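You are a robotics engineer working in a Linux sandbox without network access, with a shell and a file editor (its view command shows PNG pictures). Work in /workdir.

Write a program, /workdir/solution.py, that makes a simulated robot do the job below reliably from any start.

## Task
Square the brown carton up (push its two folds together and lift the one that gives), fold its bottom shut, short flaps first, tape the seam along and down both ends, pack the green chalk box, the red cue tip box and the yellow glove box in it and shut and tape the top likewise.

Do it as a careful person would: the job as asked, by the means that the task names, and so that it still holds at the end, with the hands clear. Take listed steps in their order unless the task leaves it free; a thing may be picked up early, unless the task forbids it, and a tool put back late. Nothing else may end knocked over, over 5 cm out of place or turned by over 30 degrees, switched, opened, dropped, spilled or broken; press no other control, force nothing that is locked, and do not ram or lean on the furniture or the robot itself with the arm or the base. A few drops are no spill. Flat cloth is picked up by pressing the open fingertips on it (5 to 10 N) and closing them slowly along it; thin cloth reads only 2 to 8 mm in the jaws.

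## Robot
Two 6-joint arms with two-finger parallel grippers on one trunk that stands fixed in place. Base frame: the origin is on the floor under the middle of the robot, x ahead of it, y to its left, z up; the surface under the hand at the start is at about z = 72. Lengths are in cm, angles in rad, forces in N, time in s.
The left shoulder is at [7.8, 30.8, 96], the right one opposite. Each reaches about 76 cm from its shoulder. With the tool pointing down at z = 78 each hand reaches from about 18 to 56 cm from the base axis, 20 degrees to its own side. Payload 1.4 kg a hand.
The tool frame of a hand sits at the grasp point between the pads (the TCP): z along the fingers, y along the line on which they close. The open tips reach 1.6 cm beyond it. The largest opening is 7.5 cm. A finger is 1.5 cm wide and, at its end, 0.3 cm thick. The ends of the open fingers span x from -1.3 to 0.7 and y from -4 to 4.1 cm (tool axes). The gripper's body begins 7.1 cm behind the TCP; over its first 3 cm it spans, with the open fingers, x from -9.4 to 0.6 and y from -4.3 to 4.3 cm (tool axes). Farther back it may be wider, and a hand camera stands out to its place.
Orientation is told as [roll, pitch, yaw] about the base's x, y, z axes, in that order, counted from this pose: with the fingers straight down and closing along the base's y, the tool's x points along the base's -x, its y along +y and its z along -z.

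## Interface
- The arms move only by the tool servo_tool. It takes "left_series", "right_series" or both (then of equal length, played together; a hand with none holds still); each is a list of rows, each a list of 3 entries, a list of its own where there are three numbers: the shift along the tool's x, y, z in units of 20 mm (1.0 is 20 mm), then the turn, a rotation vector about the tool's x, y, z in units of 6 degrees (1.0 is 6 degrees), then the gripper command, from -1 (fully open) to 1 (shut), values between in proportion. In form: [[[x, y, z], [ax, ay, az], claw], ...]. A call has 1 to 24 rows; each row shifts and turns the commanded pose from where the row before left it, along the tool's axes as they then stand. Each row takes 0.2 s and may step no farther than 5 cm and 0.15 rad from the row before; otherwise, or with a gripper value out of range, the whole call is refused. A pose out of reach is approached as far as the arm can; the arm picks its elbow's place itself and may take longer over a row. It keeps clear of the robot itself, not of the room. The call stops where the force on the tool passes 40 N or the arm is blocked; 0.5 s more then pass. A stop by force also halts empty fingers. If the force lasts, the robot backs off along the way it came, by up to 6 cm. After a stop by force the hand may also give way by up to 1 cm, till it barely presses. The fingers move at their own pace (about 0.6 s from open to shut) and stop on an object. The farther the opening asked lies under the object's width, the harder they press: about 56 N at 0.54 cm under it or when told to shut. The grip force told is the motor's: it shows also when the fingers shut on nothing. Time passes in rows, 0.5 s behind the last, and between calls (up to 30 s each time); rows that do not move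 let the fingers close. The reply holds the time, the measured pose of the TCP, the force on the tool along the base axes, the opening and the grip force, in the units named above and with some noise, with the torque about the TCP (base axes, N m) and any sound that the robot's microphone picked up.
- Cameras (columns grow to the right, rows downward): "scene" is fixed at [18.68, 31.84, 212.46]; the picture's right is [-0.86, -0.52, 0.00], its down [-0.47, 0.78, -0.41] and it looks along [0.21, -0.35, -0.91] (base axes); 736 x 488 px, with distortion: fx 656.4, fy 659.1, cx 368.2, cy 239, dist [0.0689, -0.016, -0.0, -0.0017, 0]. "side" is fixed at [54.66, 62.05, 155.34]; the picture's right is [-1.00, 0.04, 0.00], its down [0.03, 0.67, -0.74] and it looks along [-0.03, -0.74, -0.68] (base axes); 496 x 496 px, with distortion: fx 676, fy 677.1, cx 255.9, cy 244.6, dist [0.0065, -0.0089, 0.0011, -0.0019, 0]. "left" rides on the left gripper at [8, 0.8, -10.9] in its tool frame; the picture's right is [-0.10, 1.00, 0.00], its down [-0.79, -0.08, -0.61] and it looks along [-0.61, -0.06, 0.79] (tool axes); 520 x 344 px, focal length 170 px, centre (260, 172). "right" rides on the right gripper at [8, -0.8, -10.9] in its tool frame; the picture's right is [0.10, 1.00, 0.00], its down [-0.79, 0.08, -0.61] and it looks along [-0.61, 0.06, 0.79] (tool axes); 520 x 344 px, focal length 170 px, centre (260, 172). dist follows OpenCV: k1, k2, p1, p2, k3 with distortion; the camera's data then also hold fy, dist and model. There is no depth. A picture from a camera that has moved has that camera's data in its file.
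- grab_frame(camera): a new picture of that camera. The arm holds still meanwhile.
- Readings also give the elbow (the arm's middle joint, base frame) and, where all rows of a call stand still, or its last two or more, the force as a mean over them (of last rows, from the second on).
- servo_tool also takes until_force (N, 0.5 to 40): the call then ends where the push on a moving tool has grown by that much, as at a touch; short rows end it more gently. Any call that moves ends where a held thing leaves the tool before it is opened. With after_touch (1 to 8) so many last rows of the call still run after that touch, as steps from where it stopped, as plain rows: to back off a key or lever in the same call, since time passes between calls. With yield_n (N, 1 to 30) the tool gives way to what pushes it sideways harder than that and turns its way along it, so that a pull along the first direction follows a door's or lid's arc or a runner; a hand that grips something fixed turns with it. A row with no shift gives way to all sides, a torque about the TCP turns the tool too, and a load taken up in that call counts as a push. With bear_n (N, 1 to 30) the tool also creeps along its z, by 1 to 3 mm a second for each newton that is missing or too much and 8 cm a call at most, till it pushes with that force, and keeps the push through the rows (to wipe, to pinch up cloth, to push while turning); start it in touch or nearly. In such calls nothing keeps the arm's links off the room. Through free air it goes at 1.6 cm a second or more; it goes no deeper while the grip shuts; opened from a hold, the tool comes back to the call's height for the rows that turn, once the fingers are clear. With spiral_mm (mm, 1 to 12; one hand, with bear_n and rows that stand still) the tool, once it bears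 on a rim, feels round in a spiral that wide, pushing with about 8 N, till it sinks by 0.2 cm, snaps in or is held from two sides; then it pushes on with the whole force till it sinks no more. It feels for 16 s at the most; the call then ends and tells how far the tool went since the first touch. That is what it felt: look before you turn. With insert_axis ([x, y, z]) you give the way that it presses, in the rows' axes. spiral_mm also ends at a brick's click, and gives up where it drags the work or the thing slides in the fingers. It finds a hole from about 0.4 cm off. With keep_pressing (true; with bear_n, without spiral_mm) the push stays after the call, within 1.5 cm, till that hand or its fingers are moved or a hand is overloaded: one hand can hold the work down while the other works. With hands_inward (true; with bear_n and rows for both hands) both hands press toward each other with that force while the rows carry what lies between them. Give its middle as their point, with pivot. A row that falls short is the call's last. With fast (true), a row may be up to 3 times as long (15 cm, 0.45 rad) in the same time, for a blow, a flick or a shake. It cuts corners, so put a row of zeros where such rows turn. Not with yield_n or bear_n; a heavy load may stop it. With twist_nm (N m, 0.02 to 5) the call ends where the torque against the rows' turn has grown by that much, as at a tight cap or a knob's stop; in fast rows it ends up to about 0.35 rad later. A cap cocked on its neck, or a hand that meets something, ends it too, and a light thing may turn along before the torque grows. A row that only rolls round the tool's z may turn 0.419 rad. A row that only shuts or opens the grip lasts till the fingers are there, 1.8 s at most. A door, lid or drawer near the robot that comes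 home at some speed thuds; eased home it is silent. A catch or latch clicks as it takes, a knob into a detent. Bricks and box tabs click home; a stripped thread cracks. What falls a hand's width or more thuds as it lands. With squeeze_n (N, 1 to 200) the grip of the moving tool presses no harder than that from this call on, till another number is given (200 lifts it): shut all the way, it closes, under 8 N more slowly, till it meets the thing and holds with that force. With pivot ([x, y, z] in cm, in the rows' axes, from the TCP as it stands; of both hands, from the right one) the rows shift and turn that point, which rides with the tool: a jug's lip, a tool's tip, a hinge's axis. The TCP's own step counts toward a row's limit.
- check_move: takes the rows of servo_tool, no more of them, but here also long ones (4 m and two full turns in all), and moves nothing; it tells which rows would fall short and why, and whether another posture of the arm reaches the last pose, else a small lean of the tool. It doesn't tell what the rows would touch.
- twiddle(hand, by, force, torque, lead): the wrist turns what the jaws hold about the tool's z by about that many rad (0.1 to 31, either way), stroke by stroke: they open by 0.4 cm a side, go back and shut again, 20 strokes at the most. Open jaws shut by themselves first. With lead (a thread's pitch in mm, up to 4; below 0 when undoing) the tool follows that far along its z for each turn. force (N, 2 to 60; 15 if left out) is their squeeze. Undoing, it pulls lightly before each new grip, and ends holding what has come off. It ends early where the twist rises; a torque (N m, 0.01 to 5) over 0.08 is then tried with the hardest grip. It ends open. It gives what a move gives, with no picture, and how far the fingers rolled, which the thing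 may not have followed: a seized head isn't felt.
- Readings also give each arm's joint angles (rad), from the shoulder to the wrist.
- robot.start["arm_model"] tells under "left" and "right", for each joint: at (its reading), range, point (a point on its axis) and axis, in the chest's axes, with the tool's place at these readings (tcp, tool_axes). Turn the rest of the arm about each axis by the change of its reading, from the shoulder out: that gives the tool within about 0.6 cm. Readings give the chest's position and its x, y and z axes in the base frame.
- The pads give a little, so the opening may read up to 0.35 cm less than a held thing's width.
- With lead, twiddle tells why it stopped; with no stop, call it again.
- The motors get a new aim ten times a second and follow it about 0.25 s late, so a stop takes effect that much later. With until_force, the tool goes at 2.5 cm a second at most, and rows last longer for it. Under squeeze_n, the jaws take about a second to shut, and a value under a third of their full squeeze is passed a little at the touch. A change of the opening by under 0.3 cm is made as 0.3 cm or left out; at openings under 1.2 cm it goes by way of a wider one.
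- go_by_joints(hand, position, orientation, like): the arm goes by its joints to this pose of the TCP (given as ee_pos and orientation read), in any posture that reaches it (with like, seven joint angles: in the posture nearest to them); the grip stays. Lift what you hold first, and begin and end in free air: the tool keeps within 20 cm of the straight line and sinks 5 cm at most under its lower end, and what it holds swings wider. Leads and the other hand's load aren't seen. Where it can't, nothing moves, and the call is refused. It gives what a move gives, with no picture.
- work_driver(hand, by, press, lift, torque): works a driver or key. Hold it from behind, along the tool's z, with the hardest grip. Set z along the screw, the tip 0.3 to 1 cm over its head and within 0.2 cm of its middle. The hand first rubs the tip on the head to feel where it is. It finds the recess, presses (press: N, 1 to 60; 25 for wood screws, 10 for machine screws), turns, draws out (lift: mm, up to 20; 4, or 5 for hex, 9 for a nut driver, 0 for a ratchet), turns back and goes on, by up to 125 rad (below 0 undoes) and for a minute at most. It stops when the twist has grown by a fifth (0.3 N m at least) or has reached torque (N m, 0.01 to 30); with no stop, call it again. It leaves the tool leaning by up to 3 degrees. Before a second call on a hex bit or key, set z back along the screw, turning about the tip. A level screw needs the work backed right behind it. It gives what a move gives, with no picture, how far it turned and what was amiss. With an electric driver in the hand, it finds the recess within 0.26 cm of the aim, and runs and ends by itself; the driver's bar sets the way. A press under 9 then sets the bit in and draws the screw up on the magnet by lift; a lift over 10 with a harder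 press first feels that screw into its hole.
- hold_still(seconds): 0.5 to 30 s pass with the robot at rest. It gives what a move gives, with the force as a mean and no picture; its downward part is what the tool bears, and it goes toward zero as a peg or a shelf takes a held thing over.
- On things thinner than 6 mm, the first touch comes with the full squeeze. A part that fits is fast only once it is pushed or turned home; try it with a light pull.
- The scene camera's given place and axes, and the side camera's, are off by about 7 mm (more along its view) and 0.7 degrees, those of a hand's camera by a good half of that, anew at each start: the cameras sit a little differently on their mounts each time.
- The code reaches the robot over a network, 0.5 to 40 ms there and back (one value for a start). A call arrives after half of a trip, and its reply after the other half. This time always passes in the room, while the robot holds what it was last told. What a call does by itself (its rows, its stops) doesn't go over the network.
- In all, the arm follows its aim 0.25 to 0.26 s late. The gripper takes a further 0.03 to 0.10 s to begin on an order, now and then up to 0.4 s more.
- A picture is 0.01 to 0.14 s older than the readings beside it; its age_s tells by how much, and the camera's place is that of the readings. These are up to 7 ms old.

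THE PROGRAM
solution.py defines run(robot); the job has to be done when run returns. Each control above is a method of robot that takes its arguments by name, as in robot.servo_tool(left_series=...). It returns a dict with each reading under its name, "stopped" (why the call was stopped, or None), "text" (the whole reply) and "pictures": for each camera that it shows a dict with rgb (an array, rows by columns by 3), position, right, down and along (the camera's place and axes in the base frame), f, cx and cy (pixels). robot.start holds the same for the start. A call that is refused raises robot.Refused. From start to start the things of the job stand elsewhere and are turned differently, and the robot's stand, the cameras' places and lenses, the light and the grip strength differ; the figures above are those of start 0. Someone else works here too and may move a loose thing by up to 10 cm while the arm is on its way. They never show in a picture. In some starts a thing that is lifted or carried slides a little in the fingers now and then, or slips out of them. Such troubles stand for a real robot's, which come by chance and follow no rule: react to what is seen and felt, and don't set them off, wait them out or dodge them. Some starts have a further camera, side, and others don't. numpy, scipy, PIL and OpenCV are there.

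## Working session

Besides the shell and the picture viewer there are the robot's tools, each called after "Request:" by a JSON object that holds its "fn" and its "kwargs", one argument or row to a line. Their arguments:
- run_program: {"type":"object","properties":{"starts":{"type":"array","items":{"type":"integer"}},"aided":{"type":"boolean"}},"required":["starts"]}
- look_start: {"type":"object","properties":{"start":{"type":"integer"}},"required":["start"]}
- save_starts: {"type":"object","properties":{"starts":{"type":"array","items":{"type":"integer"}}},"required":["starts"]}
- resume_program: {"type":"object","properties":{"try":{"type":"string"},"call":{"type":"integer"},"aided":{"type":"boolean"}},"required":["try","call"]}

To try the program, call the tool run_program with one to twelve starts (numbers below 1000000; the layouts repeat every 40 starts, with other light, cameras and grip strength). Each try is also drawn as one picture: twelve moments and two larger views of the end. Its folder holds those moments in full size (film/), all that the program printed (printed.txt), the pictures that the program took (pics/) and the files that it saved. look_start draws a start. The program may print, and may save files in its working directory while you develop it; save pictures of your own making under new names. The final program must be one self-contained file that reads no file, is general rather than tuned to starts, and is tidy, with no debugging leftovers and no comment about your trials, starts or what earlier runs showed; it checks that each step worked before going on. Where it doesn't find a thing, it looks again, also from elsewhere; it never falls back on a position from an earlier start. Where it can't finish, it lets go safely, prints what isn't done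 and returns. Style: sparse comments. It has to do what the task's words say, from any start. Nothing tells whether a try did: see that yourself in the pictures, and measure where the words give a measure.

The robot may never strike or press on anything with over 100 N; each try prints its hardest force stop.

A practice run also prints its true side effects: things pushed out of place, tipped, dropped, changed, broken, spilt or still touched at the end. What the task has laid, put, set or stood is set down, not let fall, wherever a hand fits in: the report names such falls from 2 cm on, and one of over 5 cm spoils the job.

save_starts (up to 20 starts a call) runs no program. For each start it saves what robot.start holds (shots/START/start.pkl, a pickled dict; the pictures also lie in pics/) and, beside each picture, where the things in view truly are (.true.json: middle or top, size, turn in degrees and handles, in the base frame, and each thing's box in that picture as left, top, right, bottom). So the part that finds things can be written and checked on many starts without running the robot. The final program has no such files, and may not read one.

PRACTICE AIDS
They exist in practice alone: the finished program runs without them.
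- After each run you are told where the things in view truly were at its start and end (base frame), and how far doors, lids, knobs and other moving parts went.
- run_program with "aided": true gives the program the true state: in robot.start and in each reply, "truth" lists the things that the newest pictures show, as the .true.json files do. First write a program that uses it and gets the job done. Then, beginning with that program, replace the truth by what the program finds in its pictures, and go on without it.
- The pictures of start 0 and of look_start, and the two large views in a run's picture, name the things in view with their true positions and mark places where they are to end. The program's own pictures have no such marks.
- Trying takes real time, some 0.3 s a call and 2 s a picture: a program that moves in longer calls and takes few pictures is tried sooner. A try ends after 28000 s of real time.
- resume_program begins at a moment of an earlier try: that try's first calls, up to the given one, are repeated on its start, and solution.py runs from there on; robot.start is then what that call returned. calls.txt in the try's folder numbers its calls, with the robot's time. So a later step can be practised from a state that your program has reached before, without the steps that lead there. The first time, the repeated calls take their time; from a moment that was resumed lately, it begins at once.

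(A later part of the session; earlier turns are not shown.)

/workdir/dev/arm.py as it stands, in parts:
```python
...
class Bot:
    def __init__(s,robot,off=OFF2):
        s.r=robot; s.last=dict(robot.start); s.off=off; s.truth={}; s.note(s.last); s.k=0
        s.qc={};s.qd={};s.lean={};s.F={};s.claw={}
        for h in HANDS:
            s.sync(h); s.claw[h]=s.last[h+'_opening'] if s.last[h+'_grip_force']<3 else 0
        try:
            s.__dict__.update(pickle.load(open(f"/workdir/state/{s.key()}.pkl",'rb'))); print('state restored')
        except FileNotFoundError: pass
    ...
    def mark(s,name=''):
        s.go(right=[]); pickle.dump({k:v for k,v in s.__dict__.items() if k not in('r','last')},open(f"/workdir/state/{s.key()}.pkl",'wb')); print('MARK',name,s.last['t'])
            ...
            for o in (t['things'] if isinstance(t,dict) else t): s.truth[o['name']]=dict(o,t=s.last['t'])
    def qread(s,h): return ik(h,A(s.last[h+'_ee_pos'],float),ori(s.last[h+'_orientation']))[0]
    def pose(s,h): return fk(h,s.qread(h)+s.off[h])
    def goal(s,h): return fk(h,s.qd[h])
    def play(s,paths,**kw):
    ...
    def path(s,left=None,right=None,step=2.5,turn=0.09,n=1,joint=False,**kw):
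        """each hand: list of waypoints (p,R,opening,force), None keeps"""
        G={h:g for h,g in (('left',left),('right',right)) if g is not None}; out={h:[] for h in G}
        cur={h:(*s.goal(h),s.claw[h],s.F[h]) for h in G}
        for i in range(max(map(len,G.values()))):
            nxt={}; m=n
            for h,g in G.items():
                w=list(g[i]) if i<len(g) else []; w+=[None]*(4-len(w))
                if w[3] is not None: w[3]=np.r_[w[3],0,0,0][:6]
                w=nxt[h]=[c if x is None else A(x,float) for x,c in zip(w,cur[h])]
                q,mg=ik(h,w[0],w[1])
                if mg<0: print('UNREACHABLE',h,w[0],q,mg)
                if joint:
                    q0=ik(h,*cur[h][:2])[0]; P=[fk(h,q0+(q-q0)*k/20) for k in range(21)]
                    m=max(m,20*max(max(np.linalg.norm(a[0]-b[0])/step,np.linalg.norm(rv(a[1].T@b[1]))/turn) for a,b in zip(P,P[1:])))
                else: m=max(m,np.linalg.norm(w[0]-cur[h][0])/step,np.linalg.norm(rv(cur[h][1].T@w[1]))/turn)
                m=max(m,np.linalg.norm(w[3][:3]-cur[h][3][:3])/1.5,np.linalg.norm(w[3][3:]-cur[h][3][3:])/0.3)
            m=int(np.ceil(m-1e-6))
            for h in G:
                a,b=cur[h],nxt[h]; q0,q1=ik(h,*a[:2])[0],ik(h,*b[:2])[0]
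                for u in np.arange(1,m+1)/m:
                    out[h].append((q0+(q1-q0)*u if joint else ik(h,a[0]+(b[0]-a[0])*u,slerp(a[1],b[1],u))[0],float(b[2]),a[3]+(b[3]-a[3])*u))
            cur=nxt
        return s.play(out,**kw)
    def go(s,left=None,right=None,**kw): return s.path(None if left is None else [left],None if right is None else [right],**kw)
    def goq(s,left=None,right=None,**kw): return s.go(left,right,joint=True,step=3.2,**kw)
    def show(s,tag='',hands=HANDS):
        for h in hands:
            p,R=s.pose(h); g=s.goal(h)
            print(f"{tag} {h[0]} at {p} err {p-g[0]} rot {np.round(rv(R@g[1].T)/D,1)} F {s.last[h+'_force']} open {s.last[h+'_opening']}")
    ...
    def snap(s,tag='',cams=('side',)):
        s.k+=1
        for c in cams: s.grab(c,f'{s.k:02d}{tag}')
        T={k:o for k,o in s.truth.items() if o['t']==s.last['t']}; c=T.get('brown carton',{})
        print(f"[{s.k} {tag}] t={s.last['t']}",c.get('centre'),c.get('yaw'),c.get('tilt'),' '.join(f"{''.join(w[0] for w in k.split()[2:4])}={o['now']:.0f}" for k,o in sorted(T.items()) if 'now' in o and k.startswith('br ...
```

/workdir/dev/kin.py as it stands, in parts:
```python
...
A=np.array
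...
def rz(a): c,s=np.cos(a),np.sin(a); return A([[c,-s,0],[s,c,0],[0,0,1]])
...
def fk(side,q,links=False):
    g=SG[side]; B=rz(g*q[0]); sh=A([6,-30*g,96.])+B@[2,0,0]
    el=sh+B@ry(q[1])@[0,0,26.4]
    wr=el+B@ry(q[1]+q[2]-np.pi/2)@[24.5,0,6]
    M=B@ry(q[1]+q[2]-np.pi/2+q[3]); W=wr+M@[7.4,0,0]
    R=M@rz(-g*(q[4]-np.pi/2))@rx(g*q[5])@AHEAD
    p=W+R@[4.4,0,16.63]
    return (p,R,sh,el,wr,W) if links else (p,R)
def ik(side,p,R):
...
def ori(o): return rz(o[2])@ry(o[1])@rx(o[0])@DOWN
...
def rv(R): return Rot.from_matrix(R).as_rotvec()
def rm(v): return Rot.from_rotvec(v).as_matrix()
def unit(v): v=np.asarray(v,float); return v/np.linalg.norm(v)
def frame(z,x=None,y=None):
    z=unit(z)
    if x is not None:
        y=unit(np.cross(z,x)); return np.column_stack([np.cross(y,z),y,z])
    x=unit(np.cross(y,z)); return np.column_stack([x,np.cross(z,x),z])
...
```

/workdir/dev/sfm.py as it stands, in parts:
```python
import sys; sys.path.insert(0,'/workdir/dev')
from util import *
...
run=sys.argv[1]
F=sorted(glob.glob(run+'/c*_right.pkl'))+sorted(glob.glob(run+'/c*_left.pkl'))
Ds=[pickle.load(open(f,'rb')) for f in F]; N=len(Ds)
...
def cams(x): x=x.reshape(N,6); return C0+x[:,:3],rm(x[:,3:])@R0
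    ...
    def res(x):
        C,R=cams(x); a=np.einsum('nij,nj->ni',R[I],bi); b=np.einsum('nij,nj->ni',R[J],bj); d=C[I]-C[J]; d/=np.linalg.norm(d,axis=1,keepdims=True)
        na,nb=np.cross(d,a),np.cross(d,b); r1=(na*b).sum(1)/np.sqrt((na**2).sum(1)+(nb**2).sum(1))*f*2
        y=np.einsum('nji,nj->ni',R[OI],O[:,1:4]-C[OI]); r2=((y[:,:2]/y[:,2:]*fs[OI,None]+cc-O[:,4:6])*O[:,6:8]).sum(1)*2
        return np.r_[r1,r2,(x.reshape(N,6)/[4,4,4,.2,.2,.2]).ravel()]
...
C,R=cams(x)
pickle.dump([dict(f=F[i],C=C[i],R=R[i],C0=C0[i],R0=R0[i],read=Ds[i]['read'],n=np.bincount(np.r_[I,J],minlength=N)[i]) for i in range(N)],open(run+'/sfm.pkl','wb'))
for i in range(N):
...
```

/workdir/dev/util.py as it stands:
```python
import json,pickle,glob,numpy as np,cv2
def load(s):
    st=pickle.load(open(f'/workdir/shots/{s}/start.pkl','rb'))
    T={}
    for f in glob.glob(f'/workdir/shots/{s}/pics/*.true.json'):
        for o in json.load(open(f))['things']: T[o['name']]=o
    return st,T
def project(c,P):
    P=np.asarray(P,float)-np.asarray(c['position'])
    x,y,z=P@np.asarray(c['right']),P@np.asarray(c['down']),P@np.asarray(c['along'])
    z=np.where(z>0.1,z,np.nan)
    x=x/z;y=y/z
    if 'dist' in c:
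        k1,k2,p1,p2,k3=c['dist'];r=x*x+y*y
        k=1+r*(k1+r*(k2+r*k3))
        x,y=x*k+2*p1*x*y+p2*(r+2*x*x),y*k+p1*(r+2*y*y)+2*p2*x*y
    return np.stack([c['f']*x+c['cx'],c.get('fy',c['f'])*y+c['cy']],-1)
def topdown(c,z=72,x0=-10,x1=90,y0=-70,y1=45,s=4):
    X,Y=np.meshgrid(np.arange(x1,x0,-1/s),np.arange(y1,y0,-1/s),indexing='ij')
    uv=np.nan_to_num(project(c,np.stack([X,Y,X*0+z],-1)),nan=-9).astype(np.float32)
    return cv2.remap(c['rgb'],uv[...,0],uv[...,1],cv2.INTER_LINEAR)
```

```bash
cd /workdir; python3 dev/errfit.py runs/005_start2 runs/005_start10; python3 dev/errfit.py runs/005_start2 | grep '  q' | cut -c1-170
```

```text
runs/005_start2 right 15 fk check [0.02 0.02 0.03] [  8.02  -0.78 -10.83] [0.03 0.02 0.02]
 mode 0 med [0.08 0.08 0.04 0.19 0.15 0.09] off [-0.28 -1.03  0.96 -0.92 -0.35 -1.29] mount [ 0.15  0.19 -0.05 -0.16  0.35 -0.06] k [-0. -0. -0. -0.  0. -0.] play [-0.  0.  0. -0.  0.  0.] [-0.62 -0.39 -0.16]
 mode 1 med [0.09 0.08 0.06 0.12 0.15 0.11] off [-0.3  -1.16  0.77 -1.   -0.37 -1.32] mount [ 0.14  0.18 -0.03 -0.08  0.29 -0.06] k [ 0.   -0.01 -0.02 -0.64  1.04  0.59] play [-0.  0.  0. -0. -0. -0.] [-0.64 -0.39 -0.18]
 mode 2 med [0.11 0.07 0.03 0.17 0.18 0.08] off [-0.28 -0.55  0.93 -1.37 -0.4  -1.3 ] mount [ 0.14  0.18 -0.06 -0.04  0.28 -0.06] k [ 0.    0.02  0.08 -0.21  1.   -0.  ] play [-0.    0.24 -0.4  -0.45  0.02  0.2 ] [-0.64 -0.4  -0.16]
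runs/005_start2 left 21 fk check [0.03 0.04 0.03] [  8.02   0.79 -10.95] [0.01 0.02 0.02]
 mode 0 med [0.18 0.13 0.37 0.17 0.38 0.28] off [ 0.08  0.65 -0.47  1.88  1.28 -4.37] mount [ 0.06 -0.34 -0.1   0.87 -0.18  0.1 ] k [-0. -0.  0. -0.  0.  0.] play [-0. -0.  0. -0.  0. -0.] [ 0.17 -0.69  0.05]
 mode 1 med [0.19 0.16 0.38 0.17 0.39 0.29] off [ 0.15  0.61 -2.31  1.78  1.31 -4.3 ] mount [ 0.06 -0.32 -0.1   0.83 -0.2   0.1 ] k [ 0.   -0.01 -0.34 -0.21  0.34 -0.12] play [-0. -0. -0. -0. -0.  0.] [ 0.19 -0.65  0.06]
 mode 2 med [0.22 0.11 0.4  0.18 0.35 0.27] off [ 0.43  0.8   0.19  1.63  1.35 -3.99] mount [ 0.03 -0.33 -0.08  0.86 -0.1   0.1 ] k [ 0.    0.06  0.1   2.14  0.73 -0.11] play [-0.   -0.35 -0.08 -1.03 -0.14  0.14] [ 0.26 -0.48  0.07]
runs/005_start10 right 13 fk check [0.02 0.02 0.04] [  8.06  -0.76 -10.85] [0.05 0.05 0.02]
 mode 0 med [0.3  0.16 0.41 0.33 0.45 0.28] off [ 0.16  0.33 -0.95  3.12  0.44  0.34] mount [-0.3  -0.37  0.31  0.34  0.01  0.07] k [-0. -0.  0.  0. -0.  0.] play [ 0.  0.  0.  0. -0. -0.] [0.33 0.01 0.  ]
 mode 1 med [0.3  0.14 0.45 0.34 0.29 0.29] off [ 0.14  0.77 -2.17  3.08  0.43  0.33] mount [-0.31 -0.37  0.32  0.29  0.02  0.07] k [-0.    0.04 -0.2  -0.15  0.51  0.66] play [-0. -0.  0. -0.  0.  0.] [0.27 0.01 0.01]
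 mode 2 med [0.33 0.15 0.45 0.33 0.35 0.26] off [ 0.15  0.45 -1.97  3.12  0.47  0.41] mount [-0.34 -0.38  0.36  0.28  0.02  0.07] k [-0.    0.03 -0.3  -0.73  0.65 -0.06] play [-0.   -0.2   0.79  0.28 -0.12  0.41] [0.23 0.   0.01]
runs/005_start10 left 22 fk check [0.02 0.03 0.03] [  8.01   0.78 -10.93] [0.02 0.03 0.02]
 mode 0 med [0.12 0.06 0.14 0.17 0.24 0.15] off [ 0.84 -0.07 -0.44  0.29  3.4  -3.96] mount [-0.25 -0.15  0.63  0.6  -0.29  0.07] k [-0.  0.  0.  0. -0. -0.] play [-0.  0. -0.  0.  0.  0.] [-0.28 -0.74  0.02]
 mode 1 med [0.14 0.08 0.15 0.14 0.19 0.16] off [ 0.84 -0.26 -0.87 -0.17  3.36 -3.95] mount [-0.25 -0.12  0.68  0.49 -0.25  0.07] k [-0.   -0.01 -0.07 -1.    0.08 -0.02] play [ 0. -0.  0. -0.  0.  0.] [-0.29 -0.72  0.02]
 mode 2 med [0.13 0.08 0.14 0.1  0.18 0.15] off [ 0.84 -0.19 -0.63 -0.57  3.31 -3.95] mount [-0.25 -0.12  0.69  0.5  -0.25  0.07] k [ 0.   -0.01 -0.09 -0.91  1.32  0.04] play [ 0.    0.08  0.28 -0.41 -0.34 -0.  ] [-0.29 -0.73  0.02]
  q [0.36 0.46 1.67 0.56 1.43 0.27] tau [-9.29 -5.45 -0.5  -0.07  0.01] dq [-0.58 -0.79  0.02  0.32 -0.71 -1.27] 353
  q [ 0.72  0.66  1.23  1.16  1.4  -1.25] tau [-10.62  -5.31  -0.1   -0.02  -0.  ] dq [-0.11 -1.    1.23 -1.35  0.21 -0.96] 112
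  q [ 0.93  0.28  1.56  0.97  1.68 -1.01] tau [-7.98 -5.6  -0.39  0.09 -0.02] dq [-1.04 -0.82  0.54 -0.59 -1.11 -2.37] 114
  q [0.8  0.85 1.04 1.13 2.18 0.87] tau [-11.81  -5.31  -0.11   0.21  -0.02] dq [-0.36 -0.99  0.92 -0.82 -0.39 -1.43] 427
  q [ 0.56  0.34  1.97  0.39  1.57 -0.28] tau [-7.96 -5.08 -0.49  0.01 -0.01] dq [-0.36 -0.7   0.65 -0.84 -0.59 -1.42] 386
  q [ 0.26 -0.1   2.05  0.49  1.19 -0.28] tau [-5.09 -5.94 -0.77 -0.11  0.01] dq [-0.62 -1.27  1.12 -0.68 -0.93 -1.41] 777
  q [ 0.71  0.85  0.75  1.3   1.68 -1.25] tau [-11.9   -5.39  -0.28   0.1   -0.01] dq [-0.14 -1.92  2.55 -1.74 -0.12 -1.02] 128
  q [ 0.45  0.85  0.73  1.35  1.46 -0.26] tau [-11.81  -5.29  -0.2   -0.03   0.  ] dq [-0.24 -2.01  2.96 -1.94 -0.54 -1.39] 505
  q [0.55 0.54 1.44 1.15 1.73 1.54] tau [-9.59 -5.16 -0.01  0.01  0.  ] dq [-0.36 -0.6   0.28 -0.76 -0.3  -1.24] 245
  q [ 0.92  0.41  1.84  0.52  1.75 -1.36] tau [-8.6  -5.18 -0.45  0.13 -0.02] dq [-0.11 -0.31  0.62 -0.88  0.03 -1.4 ] 115
  q [0.17 0.53 1.53 1.09 1.28 1.52] tau [-9.4  -5.07 -0.   -0.18  0.  ] dq [-0.22 -1.07  1.21 -1.53 -0.64 -1.22] 110
  q [0.48 0.82 0.82 1.37 1.53 1.65] tau [-11.61  -5.32  -0.18  -0.08   0.01] dq [-0.21 -0.81  0.52 -0.73 -0.25 -1.3 ] 178
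  q [ 0.6   0.92  0.86  1.36  1.83 -0.78] tau [-12.05  -5.17   0.04   0.15  -0.01] dq [ 1.03 -2.67  6.37 -4.84  1.67 -0.02] 188
  q [ 0.24  0.44  1.36  1.01  1.11 -0.13] tau [-9.23 -5.58 -0.36 -0.18  0.02] dq [-0.54 -1.09  1.25 -0.88 -0.82 -1.48] 795
  q [0.27 0.6  1.37 0.94 1.04 0.23] tau [-10.23  -5.38  -0.22  -0.23   0.03] dq [-0.37 -1.23  1.22 -1.09 -0.62 -1.36] 497
  q [ 0.55  0.39  1.48  0.93  1.19 -1.15] tau [-8.9  -5.62 -0.41 -0.11 -0.01] dq [ 0.08  1.88 -4.54  5.31  1.24 -4.4 ] 526
  q [0.61 0.17 1.86 0.58 1.55 1.22] tau [-7.17 -5.72 -0.63 -0.05  0.03] dq [-0.19  0.79  2.18 -1.54  0.58 -5.  ] 608
  q [ 0.27  0.25  2.21 -0.12  0.75  1.2 ] tau [-7.08 -4.94 -0.77 -0.25  0.05] dq [ 0.8   0.33 -0.69  2.66  1.15 -4.71] 348
  q [ 1.06  0.68  1.14  1.03  2.12 -0.93] tau [-10.93  -5.54  -0.31   0.26  -0.03] dq [ 0.33  1.62 -0.65  1.44  1.4  -4.  ] 477
  q [0.54 0.68 1.19 1.1  1.57 1.73] tau [-10.84  -5.43  -0.22  -0.06   0.01] dq [ 0.72 -0.24  1.36  0.76  1.67 -3.54] 224
  q [ 0.47  0.51  1.78  0.28  1.23 -1.15] tau [-9.52 -5.31 -0.67 -0.08 -0.02] dq [-0.28  1.28 -2.75  4.41  0.41 -5.35] 260
  q [ 0.69 -0.09  2.11  0.59  1.22 -1.28] tau [-4.96 -5.72 -0.62 -0.08 -0.02] dq [ 0.56  0.81  2.19 -2.26  0.97 -3.53] 474
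  q [0.35 1.08 0.72 1.36 1.1  0.19] tau [-12.77  -5.14   0.08  -0.21   0.03] dq [ 0.63  0.41 -0.22  0.72  1.48 -3.4 ] 157
  q [ 0.52  0.53  1.51  0.98  1.04 -0.61] tau [-9.56 -5.18 -0.1  -0.19  0.02] dq [ 1.2  -0.26 -7.36 12.51  3.82 -2.39] 166
  q [ 0.33  0.39  1.62  0.68  0.94 -0.81] tau [-8.91 -5.59 -0.48 -0.2   0.  ] dq [-0.41  1.4  -1.12  2.   -0.   -5.31] 141
  q [0.51 0.9  0.72 1.28 1.62 1.21] tau [-12.2   -5.41  -0.28  -0.03   0.01] dq [ 0.36  0.18  0.    1.89  1.46 -3.78] 483
  q [ 0.21  0.55  1.46  0.75  0.95 -0.43] tau [-10.01  -5.53  -0.4   -0.22   0.02] dq [ 0.73 -0.58  0.61  0.92  1.63 -3.2 ] 113
  q [0.52 0.58 1.52 0.7  1.58 1.15] tau [-10.14  -5.4   -0.4   -0.05   0.02] dq [ 0.33  0.31 -0.07  1.72  1.54 -4.08] 492
  q [ 0.94  0.95  0.83  1.05  2.06 -0.3 ] tau [-12.59  -5.53  -0.32   0.21  -0.03] dq [ 0.16  1.39 -0.31  0.87  1.55 -4.19] 204
  q [0.89 0.6  0.98 1.06 1.93 1.05] tau [-10.57  -5.66  -0.57   0.09   0.02] dq [ 0.75  0.77  0.19  1.73  1.47 -3.95] 615
  q [0.26 1.03 0.9  1.35 0.78 0.65] tau [-12.41  -4.99   0.2   -0.34   0.03] dq [ 0.45  0.27 -0.33  0.77  1.29 -3.35] 398
  q [0.31 1.03 0.86 1.23 0.95 1.15] tau [-12.61  -5.2    0.    -0.3    0.01] dq [ 0.12  0.11  0.41  1.14  1.21 -4.02] 283
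  q [ 0.78  0.07  2.06  0.43  1.37 -0.97] tau [-6.22 -5.65 -0.68 -0.03 -0.02] dq [-0.08  0.67 -2.51  5.06  0.79 -4.59] 651
  q [0.43 0.57 1.39 1.13 1.33 1.24] tau [-9.88 -5.21 -0.04 -0.16  0.01] dq [  0.34   8.6  -22.13  20.57   2.69  -5.16] 328
  q [ 0.73  0.3   2.07  0.14  1.29 -1.54] tau [-7.75 -5.16 -0.74 -0.05 -0.03] dq [ 1.14  1.29  2.16 -3.    1.83 -3.04] 253
  q [0.39 0.79 1.25 0.78 1.05 0.5 ] tau [-11.56  -5.43  -0.34  -0.23   0.03] dq [ 0.51  0.74 -0.89  2.04  1.54 -4.12] 194
```

```bash
cd /workdir; cat > dev/ba.py <<'EOF'
import sys; sys.path.insert(0,'/workdir/dev')
from util import *
from kin import *
from scipy.sparse import coo_matrix
from scipy.sparse.csgraph import connected_components
np.set_printoptions(precision=2,suppress=True,linewidth=190)
D=np.pi/180
def torques(h,q):
    def U(q):
        p,R,sh,el,wr,W=fk(h,q,True)
        return 9.81*(1.47*(sh[2]+el[2])/2+0.98*(el[2]+wr[2])/2+0.47*wr[2]+0.4*W[2]+0.75*(W+R@[0.8,0,6])[2])/100
    return A([(U(q+1e-4*e)-U(q))/1e-4 for e in np.eye(6)])
class Data:
    def __init__(s,run):
        s.F=F=sorted(glob.glob(run+'/c*_right.pkl'))+sorted(glob.glob(run+'/c*_left.pkl'))
        s.Ds=Ds=[pickle.load(open(f,'rb')) for f in F]; s.N=len(Ds); s.h=[f.split('_')[-1][:-4] for f in F]
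        s.C0=A([d['pic']['position'] for d in Ds]); s.R0=A([rm(rv(np.column_stack([d['pic'][k] for k in('right','down','along')]))) for d in Ds])
        s.f=A([d['pic']['f'] for d in Ds]); s.cc=A([259.5,171.5])
        s.mount={}
        for h in set(s.h):
            I=[i for i in range(s.N) if s.h[i]==h]; P=[(A(Ds[i]['read'][h+'_ee_pos']),ori(Ds[i]['read'][h+'_orientation'])) for i in I]
            s.mount[h]=(np.mean([R.T@(s.C0[i]-p) for i,(p,R) in zip(I,P)],0),Rot.from_matrix([R.T@s.R0[i] for i,(p,R) in zip(I,P)]).mean().as_matrix())
        s.q=[]
        for i,h in enumerate(s.h):
            cp,cR=s.mount[h]; R=s.R0[i]@cR.T; s.q.append(ik(h,s.C0[i]-R@cp,R)[0])
        s.q=A(s.q); s.tau=A([torques(h,q) for h,q in zip(s.h,s.q)])
        try: s.K=pickle.load(open(run+'/kp.pkl','rb'))
        except FileNotFoundError:
            sift=cv2.SIFT_create(4000,contrastThreshold=0.012); s.K=[]
            for d in Ds:
                g=cv2.resize(cv2.cvtColor(d['pic']['rgb'],7),None,fx=2,fy=2,interpolation=cv2.INTER_CUBIC); m=np.full(g.shape,255,np.uint8); m[280:,220:820]=0
                k,de=sift.detectAndCompute(g,m); s.K.append(((A([x.pt for x in k])+.25)/2-.5,np.sqrt(de/de.sum(1,keepdims=True)),A([x.size/2 for x in k])))
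            pickle.dump(s.K,open(run+'/kp.pkl','wb'))
    def rays(s,i,R): v=np.c_[(s.K[i][0]-s.cc)/s.f[i],np.ones(len(s.K[i][0]))]@R[i].T; return v/np.linalg.norm(v,axis=1,keepdims=True)
    def tracks(s,C,R,tol):
        base=np.cumsum([0]+[len(k[0]) for k in s.K]); V=[s.rays(i,R) for i in range(s.N)]; E=[]
        for i in range(s.N):
            for j in range(i):
                S=s.K[i][1]@s.K[j][1].T; a=S.argmax(1); t=np.partition(S,-2,1)
                ok=(S.argmax(0)[a]==np.arange(len(a)))&(2-2*t[:,-1]<0.64*(2-2*t[:,-2]))&(s.K[i][2]<8)
                m=np.nonzero(ok)[0]; n=a[m]; d=unit(C[i]-C[j]); na,nb=np.cross(d,V[i][m]),np.cross(d,V[j][n])
                r=(na*V[j][n]).sum(1)/np.sqrt((na**2).sum(1)+(nb**2).sum(1))*170; ok=abs(r)<tol
                if ok.sum()>=8: E+=list(zip(base[i]+m[ok],base[j]+n[ok]))
        E=A(E); n,lab=connected_components(coo_matrix((np.ones(len(E)),E.T),(base[-1],)*2),directed=False)
        cam=np.repeat(np.arange(s.N),np.diff(base)); cnt=np.bincount(lab); uv=np.vstack([k[0] for k in s.K]); V=np.vstack(V)
        keep=np.nonzero(cnt[lab]>=3)[0]; s.I,s.uv,V=cam[keep],uv[keep],V[keep]; s.T=np.unique(lab[keep],return_inverse=True)[1]
        M=np.eye(3)-V[:,:,None]*V[:,None]; H=np.zeros((s.T.max()+1,3,3)); g=np.zeros((len(H),3)); np.add.at(H,s.T,M); np.add.at(g,s.T,np.einsum('nij,nj->ni',M,C[s.I]))
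        s.P=np.linalg.solve(H+1e-6*np.eye(3),g[...,None])[...,0]; r,z=s.res(C,R)[:2]
        bad=np.zeros(len(H),bool); bad[s.T[(z<8)|(z>200)|(np.linalg.norm(r,axis=1)>4*tol)]]=1; ok=~bad[s.T]
        s.I,s.uv=s.I[ok],s.uv[ok]; s.P=s.P[~bad]; s.T=np.unique(s.T[ok],return_inverse=True)[1]
    def res(s,C,R):
        d=s.P[s.T]-C[s.I]; y=np.einsum('nji,nj->ni',R[s.I],d); z=y[:,2]; f=s.f[s.I]
        J=np.zeros((len(z),2,3)); J[:,0,0]=J[:,1,1]=f/z; J[:,:,2]=-y[:,:2]*(f/z/z)[:,None]; J=J@R[s.I].transpose(0,2,1)
        return y[:,:2]*(f/z)[:,None]+s.cc-s.uv,z,J,np.concatenate([-J,np.cross(d[:,None],J)*-1],2)
    def solve(s,cams,x,sig,its=8,sc=0.4):
        for it in range(its):
            C,R=cams(x); G=np.zeros((s.N*6,len(x)))
            for k in range(len(x)):
                y=x.copy(); y[k]+=1e-4; C1,R1=cams(y); G[:,k]=np.c_[C1-C,rv(R1@R.transpose(0,2,1))].ravel()/1e-4
            r,z,Jp,Jc=s.res(C,R); c=sc*max(1,8*0.5**it); w=np.sqrt(1/(1+(r**2).sum(1)/c**2))/0.3
            r,Jp,Jc=r*w[:,None],Jp*w[:,None,None],Jc*w[:,None,None]; n=len(s.P)
            Hp=np.zeros((n,3,3)); gp=np.zeros((n,3)); np.add.at(Hp,s.T,Jp.transpose(0,2,1)@Jp); np.add.at(gp,s.T,np.einsum('nij,ni->nj',Jp,r))
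            Hc=np.zeros((s.N,6,6)); gc=np.zeros((s.N,6)); np.add.at(Hc,s.I,Jc.transpose(0,2,1)@Jc); np.add.at(gc,s.I,np.einsum('nij,ni->nj',Jc,r))
            W=np.zeros((n,s.N,6,3)); np.add.at(W,(s.T,s.I),Jc.transpose(0,2,1)@Jp); W=W.reshape(n,-1,3); Hi=np.linalg.inv(Hp+1e-4*np.eye(3)); Y=W@Hi
            S=-Y.transpose(1,0,2).reshape(6*s.N,-1)@W.transpose(1,0,2).reshape(6*s.N,-1).T
            for i in range(s.N): S[6*i:6*i+6,6*i:6*i+6]+=Hc[i]
            g=gc.ravel()-np.einsum('nij,nj->i',Y,gp); H=G.T@S@G+np.diag(1/sig**2)
            dx=-np.linalg.solve(H,G.T@g+x/sig**2); x=x+dx; s.P=s.P-np.einsum('nij,nj->ni',Hi,gp+np.einsum('nij,i->nj',W,G@dx))
        s.err=np.linalg.norm(s.res(*cams(x))[0],axis=1); s.sd=np.sqrt(np.diag(np.linalg.inv(H))); return x
if __name__=='__main__':
    run=sys.argv[1]; d=Data(run); S=pickle.load(open(run+'/sfm.pkl','rb')); d.tracks(A([s['C'] for s in S]),A([s['R'] for s in S]),1.0); P0=d.P.copy()
    print(len(d.P),'tracks',np.bincount(d.I))
    def model(x):
        C=[];R=[]
        for i,h in enumerate(d.h):
            y=x[:24] if h=='right' else x[24:48]; dq=y[:6]+y[12:18]*d.tau[i]+y[18:24]*np.tanh(d.tau[i]/0.03)+(x[48+6*i:54+6*i] if len(x)>48 else 0)
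            p,Rt=fk(h,d.q[i]+D*dq); C.append(p+Rt@(d.mount[h][0]+y[6:9])); R.append(Rt@rm(D*y[9:12])@d.mount[h][1])
        return A(C),A(R)
    x=np.zeros(48)
    for k,pl in ((1e-4,1e-4),(1,1e-4),(1,1)):
        sig=np.tile(np.r_[[3]*6,[.3]*3,[.5]*3,[k]*6,[pl]*6],2); x=d.solve(model,x,sig,12 if k<1 else 6)
        if k<1: d.tracks(*model(x),1.5); x=d.solve(model,x,sig); print(len(d.P),'tracks',np.bincount(d.I))
        print('med',np.median(d.err),np.percentile(d.err,80))
        for y,e in ((x[:24],d.sd[:24]),(x[24:],d.sd[24:])): print('  ',y[:6],y[6:12],y[12:18],y[18:]); print('   sd',e[:6],e[6:12],e[12:18],e[18:])
    x=np.r_[x[:12],np.zeros(12),x[24:36],np.zeros(12),np.zeros(6*d.N)]; sig=np.r_[np.tile(np.r_[[3]*6,[.3]*3,[.5]*3,[1e-4]*12],2),[.4]*(6*d.N)]
    x=d.solve(model,x,sig,7); print('free',np.median(d.err),np.percentile(d.err,80),x[:12],x[24:36])
    for i in range(d.N):
        if (d.I==i).sum()>60: print(d.h[i][0],d.q[i],d.tau[i][1:],x[48+6*i:54+6*i],(d.I==i).sum())
EOF
time python3 dev/ba.py runs/005_start2
```

```text
964 tracks [111  29  40   0  46  43 118 120 249  48 163  72  40  71  87  39  59 223  12   2   1 151 165 171 101 174  84  83 152  90  20  51 141  35 149  63  35 168 143  99 200  76 102  76]
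1122 tracks [138  44  51  14  57  50 132 142 295  66 183  83  49  86 101  47  86 257  35  25  21 188 175 188 122 208 111  96 178 111  59  80 171  49 177  82  53 193 165 137 210 139 121  93]
med 0.637314926004699 1.6280318703152103
   [ 0.61  1.07 -0.21  0.01 -0.54 -1.39] [ 0.26  0.17 -0.26 -0.1   0.16 -0.15] [ 0. -0.  0. -0. -0. -0.] [ 0. -0.  0. -0. -0. -0.]
   sd [0.01 0.03 0.03 0.03 0.01 0.46] [0.01 0.1  0.01 0.01 0.01 0.46] [0. 0. 0. 0. 0. 0.] [0. 0. 0. 0. 0. 0.]
   [-0.91  1.26  0.68  0.69 -0.34 -3.65] [ 0.13 -0.29 -0.12  0.44 -0.27  0.28] [ 0.  0. -0. -0. -0. -0.] [ 0. -0. -0. -0. -0. -0.]
   sd [0.01 0.03 0.04 0.04 0.01 0.46] [0.01 0.1  0.01 0.01 0.01 0.46] [0. 0. 0. 0. 0. 0.] [0. 0. 0. 0. 0. 0.]
med 0.5672503729320209 1.504448174681272
   [ 0.54  0.31  0.54 -0.2  -0.49 -1.34] [ 0.21  0.1   0.08 -0.2   0.31 -0.1 ] [ 0.   -0.04  0.05 -0.53 -1.4  -2.78] [ 0. -0. -0. -0. -0. -0.]
   sd [0.02 0.07 0.06 0.03 0.01 0.46] [0.01 0.1  0.02 0.01 0.02 0.46] [1.   0.   0.01 0.03 0.05 0.42] [0. 0. 0. 0. 0. 0.]
   [-0.77  1.24  0.29  0.66 -0.37 -3.67] [ 0.03 -0.28  0.14  0.42 -0.04  0.27] [ 0.   -0.01 -0.02 -0.75 -1.19  0.49] [ 0. -0. -0. -0. -0.  0.]
   sd [0.02 0.06 0.07 0.04 0.01 0.46] [0.01 0.1  0.01 0.01 0.01 0.46] [1.   0.   0.01 0.02 0.04 0.29] [0. 0. 0. 0. 0. 0.]
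med 0.53575370966885 1.4418377519002241
   [ 0.67  0.15  0.48 -0.19 -0.51 -1.24] [ 0.25  0.1   0.03 -0.19  0.21 -0.1 ] [ 0.   -0.05  0.05 -0.52 -0.52 -0.86] [ 0.   -0.02 -0.05  0.01 -0.12 -0.16]
   sd [0.02 0.95 0.95 0.03 0.01 0.46] [0.01 0.1  0.02 0.01 0.02 0.46] [1.   0.   0.01 0.03 0.06 0.95] [1.   0.95 0.95 0.01 0.01 0.04]
   [-0.77  0.68  0.52  0.68 -0.35 -3.7 ] [ 0.04 -0.25  0.14  0.45 -0.11  0.26] [ 0.   -0.03 -0.03 -0.77 -0.36 -3.39] [ 0.   -0.08 -0.06  0.03 -0.21  0.15]
   sd [0.02 0.95 0.95 0.04 0.01 0.46] [0.01 0.1  0.01 0.01 0.01 0.46] [1.   0.   0.01 0.02 0.05 0.89] [1.   0.95 0.95 0.01 0.01 0.04]
free 0.2591897720151288 0.8574693024776949 [ 0.52  0.25 -0.06  0.26 -0.28 -1.16  0.18  0.1  -0.06 -0.11  0.21 -0.1 ] [-0.6   0.62  0.2   1.35  0.   -3.72 -0.07 -0.25  0.29  0.37 -0.07  0.25]
r [0.36 0.46 1.67 0.56 1.43 0.27] [-9.28 -5.45 -0.5  -0.07  0.01] [-0.04 -0.18  0.12  0.09  0.13 -0.09] 138
r [0.8  0.85 1.04 1.13 2.18 0.87] [-11.82  -5.31  -0.11   0.22  -0.02] [-0.16  0.03  0.06 -0.11 -0.38 -0.1 ] 132
r [ 0.56  0.34  1.97  0.39  1.57 -0.28] [-7.97 -5.08 -0.49  0.01 -0.01] [ 0.11 -0.09  0.05  0.19 -0.07 -0.  ] 142
r [ 0.26 -0.1   2.05  0.49  1.19 -0.28] [-5.07 -5.94 -0.77 -0.11  0.01] [ 0.21 -0.22 -0.07  0.25  0.17 -0.02] 295
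r [ 0.71  0.86  0.74  1.31  1.68 -1.25] [-11.92  -5.38  -0.27   0.1   -0.01] [-0.04  0.09 -0.   -0.03 -0.09  0.14] 66
r [ 0.45  0.85  0.73  1.35  1.46 -0.26] [-11.81  -5.29  -0.2   -0.03   0.  ] [ 0.2   0.13 -0.01 -0.04  0.15 -0.03] 183
r [0.55 0.54 1.44 1.15 1.73 1.55] [-9.59 -5.16 -0.01  0.01  0.  ] [-0.07  0.16 -0.1  -0.06 -0.09  0.02] 83
r [0.17 0.52 1.53 1.09 1.28 1.52] [-9.4  -5.07 -0.   -0.18  0.  ] [ 0.12 -0.06 -0.12 -0.09  0.11 -0.12] 86
r [0.48 0.82 0.81 1.37 1.53 1.65] [-11.62  -5.32  -0.18  -0.08   0.01] [ 0.14  0.05 -0.06 -0.08  0.04  0.04] 101
r [ 0.6   0.92  0.86  1.36  1.83 -0.78] [-12.07  -5.17   0.04   0.15  -0.01] [-0.17  0.15 -0.   -0.08 -0.34 -0.02] 86
r [ 0.24  0.44  1.36  1.01  1.12 -0.13] [-9.23 -5.58 -0.36 -0.18  0.02] [ 0.14  0.01 -0.01  0.12  0.16 -0.13] 257
r [0.27 0.6  1.37 0.94 1.04 0.23] [-10.23  -5.38  -0.23  -0.23   0.03] [ 0.15 -0.1   0.06 -0.    0.2  -0.12] 188
l [ 0.55  0.39  1.48  0.93  1.19 -1.15] [-8.89 -5.62 -0.41 -0.11 -0.01] [-0.06 -0.18  0.11  0.08  0.17  0.1 ] 175
l [0.61 0.17 1.86 0.58 1.55 1.22] [-7.18 -5.72 -0.63 -0.06  0.03] [-0.06 -0.1   0.25 -0.05 -0.1  -0.14] 188
l [ 0.26  0.25  2.21 -0.12  0.75  1.2 ] [-7.08 -4.95 -0.77 -0.25  0.05] [ 0.02 -0.05 -0.17  0.44 -0.06 -0.21] 122
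l [ 1.06  0.67  1.14  1.03  2.12 -0.93] [-10.92  -5.53  -0.31   0.26  -0.03] [-0.03  0.1   0.17 -0.09 -0.21  0.06] 208
l [0.54 0.68 1.2  1.1  1.57 1.73] [-10.84  -5.43  -0.22  -0.06   0.01] [ 0.25  0.02 -0.28  0.24  0.16  0.08] 111
l [ 0.47  0.51  1.78  0.28  1.23 -1.15] [-9.52 -5.31 -0.67 -0.08 -0.02] [ 0.03  0.25 -0.12  0.22 -0.16 -0.16] 96
l [ 0.69 -0.09  2.11  0.59  1.22 -1.28] [-4.95 -5.72 -0.62 -0.08 -0.02] [-0.1  -0.19  0.26 -0.02  0.19  0.03] 178
l [0.35 1.08 0.72 1.36 1.1  0.19] [-12.76  -5.14   0.08  -0.21   0.03] [ 0.11  0.02 -0.23 -0.27  0.08  0.05] 111
l [ 0.33  0.39  1.63  0.68  0.94 -0.81] [-8.9  -5.59 -0.48 -0.21  0.  ] [ 0.1  -0.04  0.11  0.06  0.03  0.04] 80
l [0.51 0.9  0.72 1.28 1.62 1.21] [-12.2   -5.41  -0.28  -0.03   0.01] [-0.04 -0.2   0.18 -0.04 -0.1   0.14] 171
l [0.52 0.58 1.52 0.7  1.58 1.14] [-10.14  -5.4   -0.4   -0.05   0.02] [-0.17 -0.04  0.03 -0.1  -0.17 -0.14] 177
l [ 0.94  0.95  0.83  1.05  2.06 -0.3 ] [-12.58  -5.54  -0.32   0.21  -0.03] [-0.05  0.13  0.04  0.01 -0.22  0.05] 82
l [0.89 0.6  0.98 1.06 1.93 1.05] [-10.57  -5.66  -0.57   0.09   0.02] [ 0.28  0.03 -0.04  0.2  -0.14 -0.06] 193
l [0.26 1.03 0.9  1.35 0.78 0.65] [-12.4   -4.99   0.2   -0.34   0.03] [-0.1  -0.   -0.31 -0.41  0.14  0.28] 165
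l [0.31 1.03 0.86 1.23 0.95 1.15] [-12.6   -5.2    0.    -0.3    0.01] [-0.25  0.06  0.15 -0.39 -0.07  0.  ] 137
l [ 0.77  0.07  2.06  0.43  1.37 -0.97] [-6.21 -5.65 -0.68 -0.03 -0.02] [-0.11  0.1   0.12 -0.01 -0.06 -0.09] 210
l [0.43 0.57 1.39 1.13 1.33 1.24] [-9.88 -5.2  -0.04 -0.16  0.01] [ 0.21 -0.16 -0.11 -0.07  0.1   0.07] 139
l [ 0.73  0.3   2.07  0.14  1.29 -1.54] [-7.74 -5.16 -0.75 -0.05 -0.03] [-0.11  0.29 -0.    0.01  0.2  -0.14] 121
l [0.39 0.79 1.25 0.78 1.05 0.5 ] [-11.56  -5.43  -0.34  -0.23   0.03] [ 0.14  0.04 -0.33  0.32  0.12 -0.11] 93
real	0m45.594s
user	1m12.915s
sys	0m1.676s
```

```bash
cd /workdir
python3 - <<'EOF'
s=open('/workdir/dev/arm.py').read()
s=s.replace("s.qc={};","s.bias={h:np.zeros(3) for h in HANDS}; s.qc={};")
s=s.replace("def pose(s,h): return fk(h,s.qread(h)+s.off[h])","def pose(s,h): p,R=fk(h,s.qread(h)+s.off[h]); return p+s.bias[h],R")
s=s.replace("def goal(s,h): return fk(h,s.qd[h])","def goal(s,h): p,R=fk(h,s.qd[h]); return p+s.bias[h],R\n    def ik(s,h,p,R): return ik(h,p-s.bias[h],R)")
s=s.replace("q,mg=ik(h,w[0],w[1])","q,mg=s.ik(h,w[0],w[1])").replace("q0=ik(h,*cur[h][:2])[0]","q0=s.ik(h,*cur[h][:2])[0]")
s=s.replace("q0,q1=ik(h,*a[:2])[0],ik(h,*b[:2])[0]","q0,q1=s.ik(h,*a[:2])[0],s.ik(h,*b[:2])[0]").replace("else ik(h,a[0]+","else s.ik(h,a[0]+")
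s+='''    def low(s,h,pose=None):
        p,R=pose or s.pose(h); w=s.last[h+'_opening']/2+.25
        return min((p+R@[x,y,1.6])[2] for x in(-.9,.6) for y in(-w,w))
    def touch(s,hands=HANDS,z=72,up=0.4):
        """sink on to a known surface, correct the height, rise again"""
        g={h:s.goal(h) for h in hands}
        s.go(**{h:[g[h][0]-Z*(s.low(h,g[h])-z+1.6)] for h in hands},step=.5)
        for h in hands: d=z-s.low(h); s.bias[h]=s.bias[h]+d*Z; print('touch',h,round(d,2),s.bias[h],s.last[h+'_force'])
        if up is not None:
            g={h:s.goal(h) for h in hands}; s.go(**{h:[g[h][0]-Z*(s.low(h,g[h])-z-up)] for h in hands},step=.7)
def tip(p,R): return p-R@[-0.1,0,1.6]
'''
open('/workdir/dev/arm.py','w').write(s)
EOF
cat > solution.py <<'EOF'
import sys,os,time
sys.path.insert(0,'/workdir/dev')
from arm import *
def run(robot):
    b=Bot(robot)
    c=A([49.1,-1.1,72.]); e=rz(-135*D)@[1,0,0]; t=np.cross(Z,e)
    RL=frame(-Z+0.05*t,x=e); RR=frame(-Z-0.3*e-0.05*t,x=e)
    pl=c+8*e-12.7*t+0.3*Z; pr=c+8*e+12.7*t+.5*Z
    b.goq(left=(tip(pl-2*t+2*Z,RL),RL,0),right=(tip(pr+2*t+2*Z,RR),RR,0))
    b.touch(); print(b.low('left'),b.low('right'))
    b.go(left=[tip(pl-2*t,RL)],right=[tip(pr+2*t,RR)],step=.7); print(b.low('left'),b.low('right'))
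    b.go(left=[tip(pl,RL)],right=[tip(pr,RR)],step=.5);  print(b.low('left'),b.low('right'))
    b.go(left=[tip(pl,RL),None,None,8*t],right=[tip(pr,RR),None,None,-8*t],step=.5); b.show('at'); b.snap(cams=('side','right','left'))
    b.mark()
    for a in (1,2,3,5):
        b.go(left=[tip(pl+a*Z,RL)],right=[tip(pr+a*Z,RR)],step=.7); b.show(a); b.snap()
    b.mark()
    b.go(left=[tip(pl+1*Z,RL)],right=[tip(pr+1*Z,RR)],step=.7); b.snap()
    b.go(left=[tip(pl+Z-2*t,RL),None,None,0*t],right=[tip(pr+Z+2*t,RR),None,None,0*t]); b.snap()
EOF
```

```text
(no output)
```

Request:
{"fn": "run_program", "kwargs": {
  "starts": [2],
  "aided": true
}}

```text
start 2: the program ran to its end; ended at 20 s after 23 calls; force stops 0; side effects: none; picture: runs/016_start2/film.png
truly, at the start (base frame, cm): brown carton middle [49.1, -1.1, 72.2], turned -135.0 degrees; green chalk box middle [50.1, 25.5, 73.4], turned 30.0 degrees; brown carton inside top [46.0, 2.1, 79.8], turned -135.0 degrees; red cue tip box middle [65.9, 17.1, 73.5], turned -142.0 degrees; yellow glove box middle [70.9, 5.9, 73.7], turned -83.0 degrees; brown carton back bottom flap middle [32.3, -5.4, 73.1], turned to 0.0 degrees (shut 90.0, open 0.0); brown carton left bottom flap middle [45.6, 7.4, 72.8], turned to 0.0 degrees (shut 90.0, open 0.0); brown carton right bottom flap middle [30.1, -8.1, 72.4], turned to -0.0 degrees (shut 90.0, open 0.0); brown carton front bottom flap middle [42.9, 5.2, 72.2], turned to 0.0 degrees (shut 90.0, open 0.0); brown carton back wall middle [38.5, -11.7, 73.1], turned to 178.0 degrees (shut 90.0, open 0.0); red tape gun middle [19.7, -24.6, 74.9], turned -45.0 degrees; brown carton left wall middle [51.6, 1.4, 72.8], turned to 2.0 degrees (shut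 90.0, open 0.0); brown carton back top flap middle [44.8, -17.9, 73.1], turned to 0.0 degrees (shut 90.0, open 0.0); brown carton front top flap middle [55.4, -7.3, 72.2], turned to 0.0 degrees (shut 90.0, open 0.0); brown carton left top flap middle [57.6, -4.6, 72.8], turned to 0.0 degrees (shut 90.0, open 0.0)
truly, at the end (base frame, cm): brown carton middle [49.1, -1.3, 72.2], turned -135.0 degrees; green chalk box middle [50.1, 25.5, 73.4], turned 30.0 degrees; brown carton inside top [46.0, 1.9, 79.8], turned -135.0 degrees; red cue tip box middle [65.9, 17.1, 73.5], turned -142.0 degrees; yellow glove box middle [70.9, 5.9, 73.7], turned -83.0 degrees; brown carton back top flap middle [44.8, -18.1, 73.2], turned to -0.9 degrees (shut 90.0, open 0.0); brown carton back bottom flap middle [32.2, -5.6, 73.1], turned to -0.7 degrees (shut 90.0, open 0.0); brown carton front bottom flap middle [42.8, 5.0, 72.2], turned to 0.2 degrees (shut 90.0, open 0.0); brown carton front top flap middle [55.4, -7.5, 72.2], turned to 0.2 degrees (shut 90.0, open 0.0); brown carton left bottom flap middle [45.6, 7.2, 72.8], turned to 0.0 degrees (shut 90.0, open 0.0); brown carton left top flap middle [57.6, -4.8, 72.8], turned to 0.1 degrees (shut 90.0, open 0.0); brown carton back wall middle [38.5, -11.9, 73.1], turned to 178.0 degrees (shut 90.0, open 0.0); brown carton left wall middle [51.6, 1.2, 72.8], turned to 2.0 degrees (shut 90.0, open 0.0); carton leaflet middle [67.8, -30.3, 85.3], turned -135.0 degrees; red tape gun middle [19.7, -24.6, 74.9], turned -45.0 degrees
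truly, parts that move: brown carton back bottom flap turns from 90 (shut) to 0 (open) degrees: 0 at the start, -1 to 0.5 on the way, -0.7 at the end; brown carton left bottom flap turns from 90 (shut) to 0 (open) degrees: 0 at the start, 0 to 0 on the way, 0 at the end; brown carton right bottom flap turns from 90 (shut) to 0 (open) degrees: -0 at the start, -0.1 to -0 on the way, -0.1 at the end; brown carton front bottom flap turns from 90 (shut) to 0 (open) degrees: 0 at the start, 0 to 0.2 on the way, 0.2 at the end; brown carton back wall turns from 90 (shut) to 0 (open) degrees: 178 at the start, 174.6 to 178 on the way, 178 at the end; brown carton left wall turns from 90 (shut) to 0 (open) degrees: 2 at the start, 2 to 5.4 on the way, 2 at the end; brown carton back top flap turns from 90 (shut) to 0 (open) degrees: 0 at the start, -1.2 to 0 on the way, -0.9 at the end; brown carton front top flap turns from 90 (shut) to 0 (open) degrees: 0 at the start, 0 to 0.2 on the way, 0.2 at the end
touch left 0.19 [0.   0.   0.19] [-1.5, 2.3, 11.4]
touch right -0.35 [ 0.    0.   -0.35] [-3.2, 0.2, 8.8]
72.21096928609585 72.19935040216234
72.18069395777145 72.1675183708001
72.41677124137229 72.22755519058545
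at l at [34.69  2.05 74.31] err [ 0.36 -0.16  0.41] rot [-0.4 -0.7  0.2] F [-11.6, 11.6, 3.5] open 0.0
at r at [ 52.67 -16.73  73.86] err [ 0.59 -0.55 -0.14] rot [-1.  -1.1 -0.5] F [12.7, -6.2, -1.9] open 0.0
[1 ] t=10.7 [49.8, -1.6, 72.2] -135.0 0 bb=0 bt=0 bw=178 fb=0 ft=0 lb=0 lt=0 lw=2 rb=-0
MARK  11.5
1 l at [34.5   2.21 74.44] err [ 0.17 -0.   -0.46] rot [ 0.1 -0.2  0.2] F [-2.7, 7.6, -2.7] open 0.0
1 r at [ 52.07 -16.84  73.91] err [-0.01 -0.66 -1.09] rot [-1.4  0.3 -0.4] F [7.8, -5.6, -3.2] open 0.0
[2 ] t=12.5 [49.4, -1.7, 72.2] -136.0 0 bb=0 bt=-0 bw=178 fb=0 ft=0 lb=0 lt=0 lw=2
2 l at [34.25  2.45 75.05] err [-0.08  0.24 -0.84] rot [0.5 0.3 0.2] F [-3.1, 5.8, -4.9] open 0.0
2 r at [ 51.4  -16.97  74.6 ] err [-0.68 -0.78 -1.4 ] rot [-1.9  2.  -0.3] F [5.9, -6.1, -4.1] open 0.0
[3 ] t=13.4 [49.0, -1.8, 72.3] -137.0 0 bb=-0 bt=-1 bw=176 fb=0 ft=0 lb=0 lt=0 lw=4
3 l at [34.2   2.46 75.86] err [-0.14  0.25 -1.04] rot [0.5 0.3 0.2] F [-3.4, 5.4, -5.1] open 0.0
3 r at [ 51.35 -16.94  75.65] err [-0.74 -0.76 -1.36] rot [-1.8  1.9 -0.2] F [5.9, -7.2, -3.8] open 0.0
[4 ] t=14.4 [49.0, -1.8, 72.7] -137.0 1 bb=-1 bt=-1 bw=175 fb=0 ft=0 lb=0 lt=0 lw=5
5 l at [34.13  2.52 77.94] err [-0.21  0.32 -0.95] rot [0.7 0.6 0.2] F [-6.2, 7.3, -4.5] open 0.0
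5 r at [ 51.19 -16.94  77.63] err [-0.89 -0.76 -1.37] rot [-1.9  2.4 -0.2] F [3.2, -6.9, -4.9] open 0.0
[5 ] t=15.9 [48.9, -1.8, 74.7] -137.0 1 bb=-1 bt=-1 bw=175 fb=0 ft=0 lb=0 lt=0 lw=5
MARK  16.6
[6 ] t=18.4 [49.3, -1.5, 72.4] -135.0 1 bb=-1 bt=-1 bw=175 fb=0 ft=0 lb=0 lt=0 lw=5
[7 ] t=20.1 [49.1, -1.3, 72.2] -135.0 0 bb=-1 bt=-1 bw=178 fb=0 ft=0 lb=0 lt=0 lw=2
```

```bash
cd /workdir
cat > solution.py <<'EOF'
import sys,os,time
sys.path.insert(0,'/workdir/dev')
from arm import *
def run(robot):
    b=Bot(robot)
    c=A([49.1,-1.1,72.]); e=rz(-135*D)@[1,0,0]; t=np.cross(Z,e)
    RL=frame(-Z+0.6*e+0.7*t,x=-t+.15*e); RR=frame(-Z-0.15*e,x=-t)
    far=c-11*e+.4*Z; near=c+26.2*e+.5*Z
    b.goq(left=(tip(far-2*e+2*Z,RL),RL,0),right=(tip(near+2*e+2*Z,RR),RR,0))
    b.touch(up=.3); 
    b.go(left=[b.goal('left')[0]+1.8*e-.1*Z],right=[tip(near,RR)],step=.5);  print(b.low('left'),b.low('right'))
    b.go(left=[None,None,None,5*e-3*Z],right=[None,None,None,-5*e]); b.show('at');print(b.low('left'),b.low('right')); b.snap(cams=('side','right','left'))
    b.mark()
    b.go(left=[None,None,None,21*e-3*Z],right=[None,None,None,-21*e]); b.show('at'); b.snap()
    p=b.goal('right')[0]
    for a in (1,2,3,4,6):
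        b.go(right=[p+a*Z],step=.7); b.show(a); b.snap()
        if b.truth['brown carton left wall']['now']>8 or b.last['stopped']: break
    b.mark()
EOF
```

```text
(no output)
```

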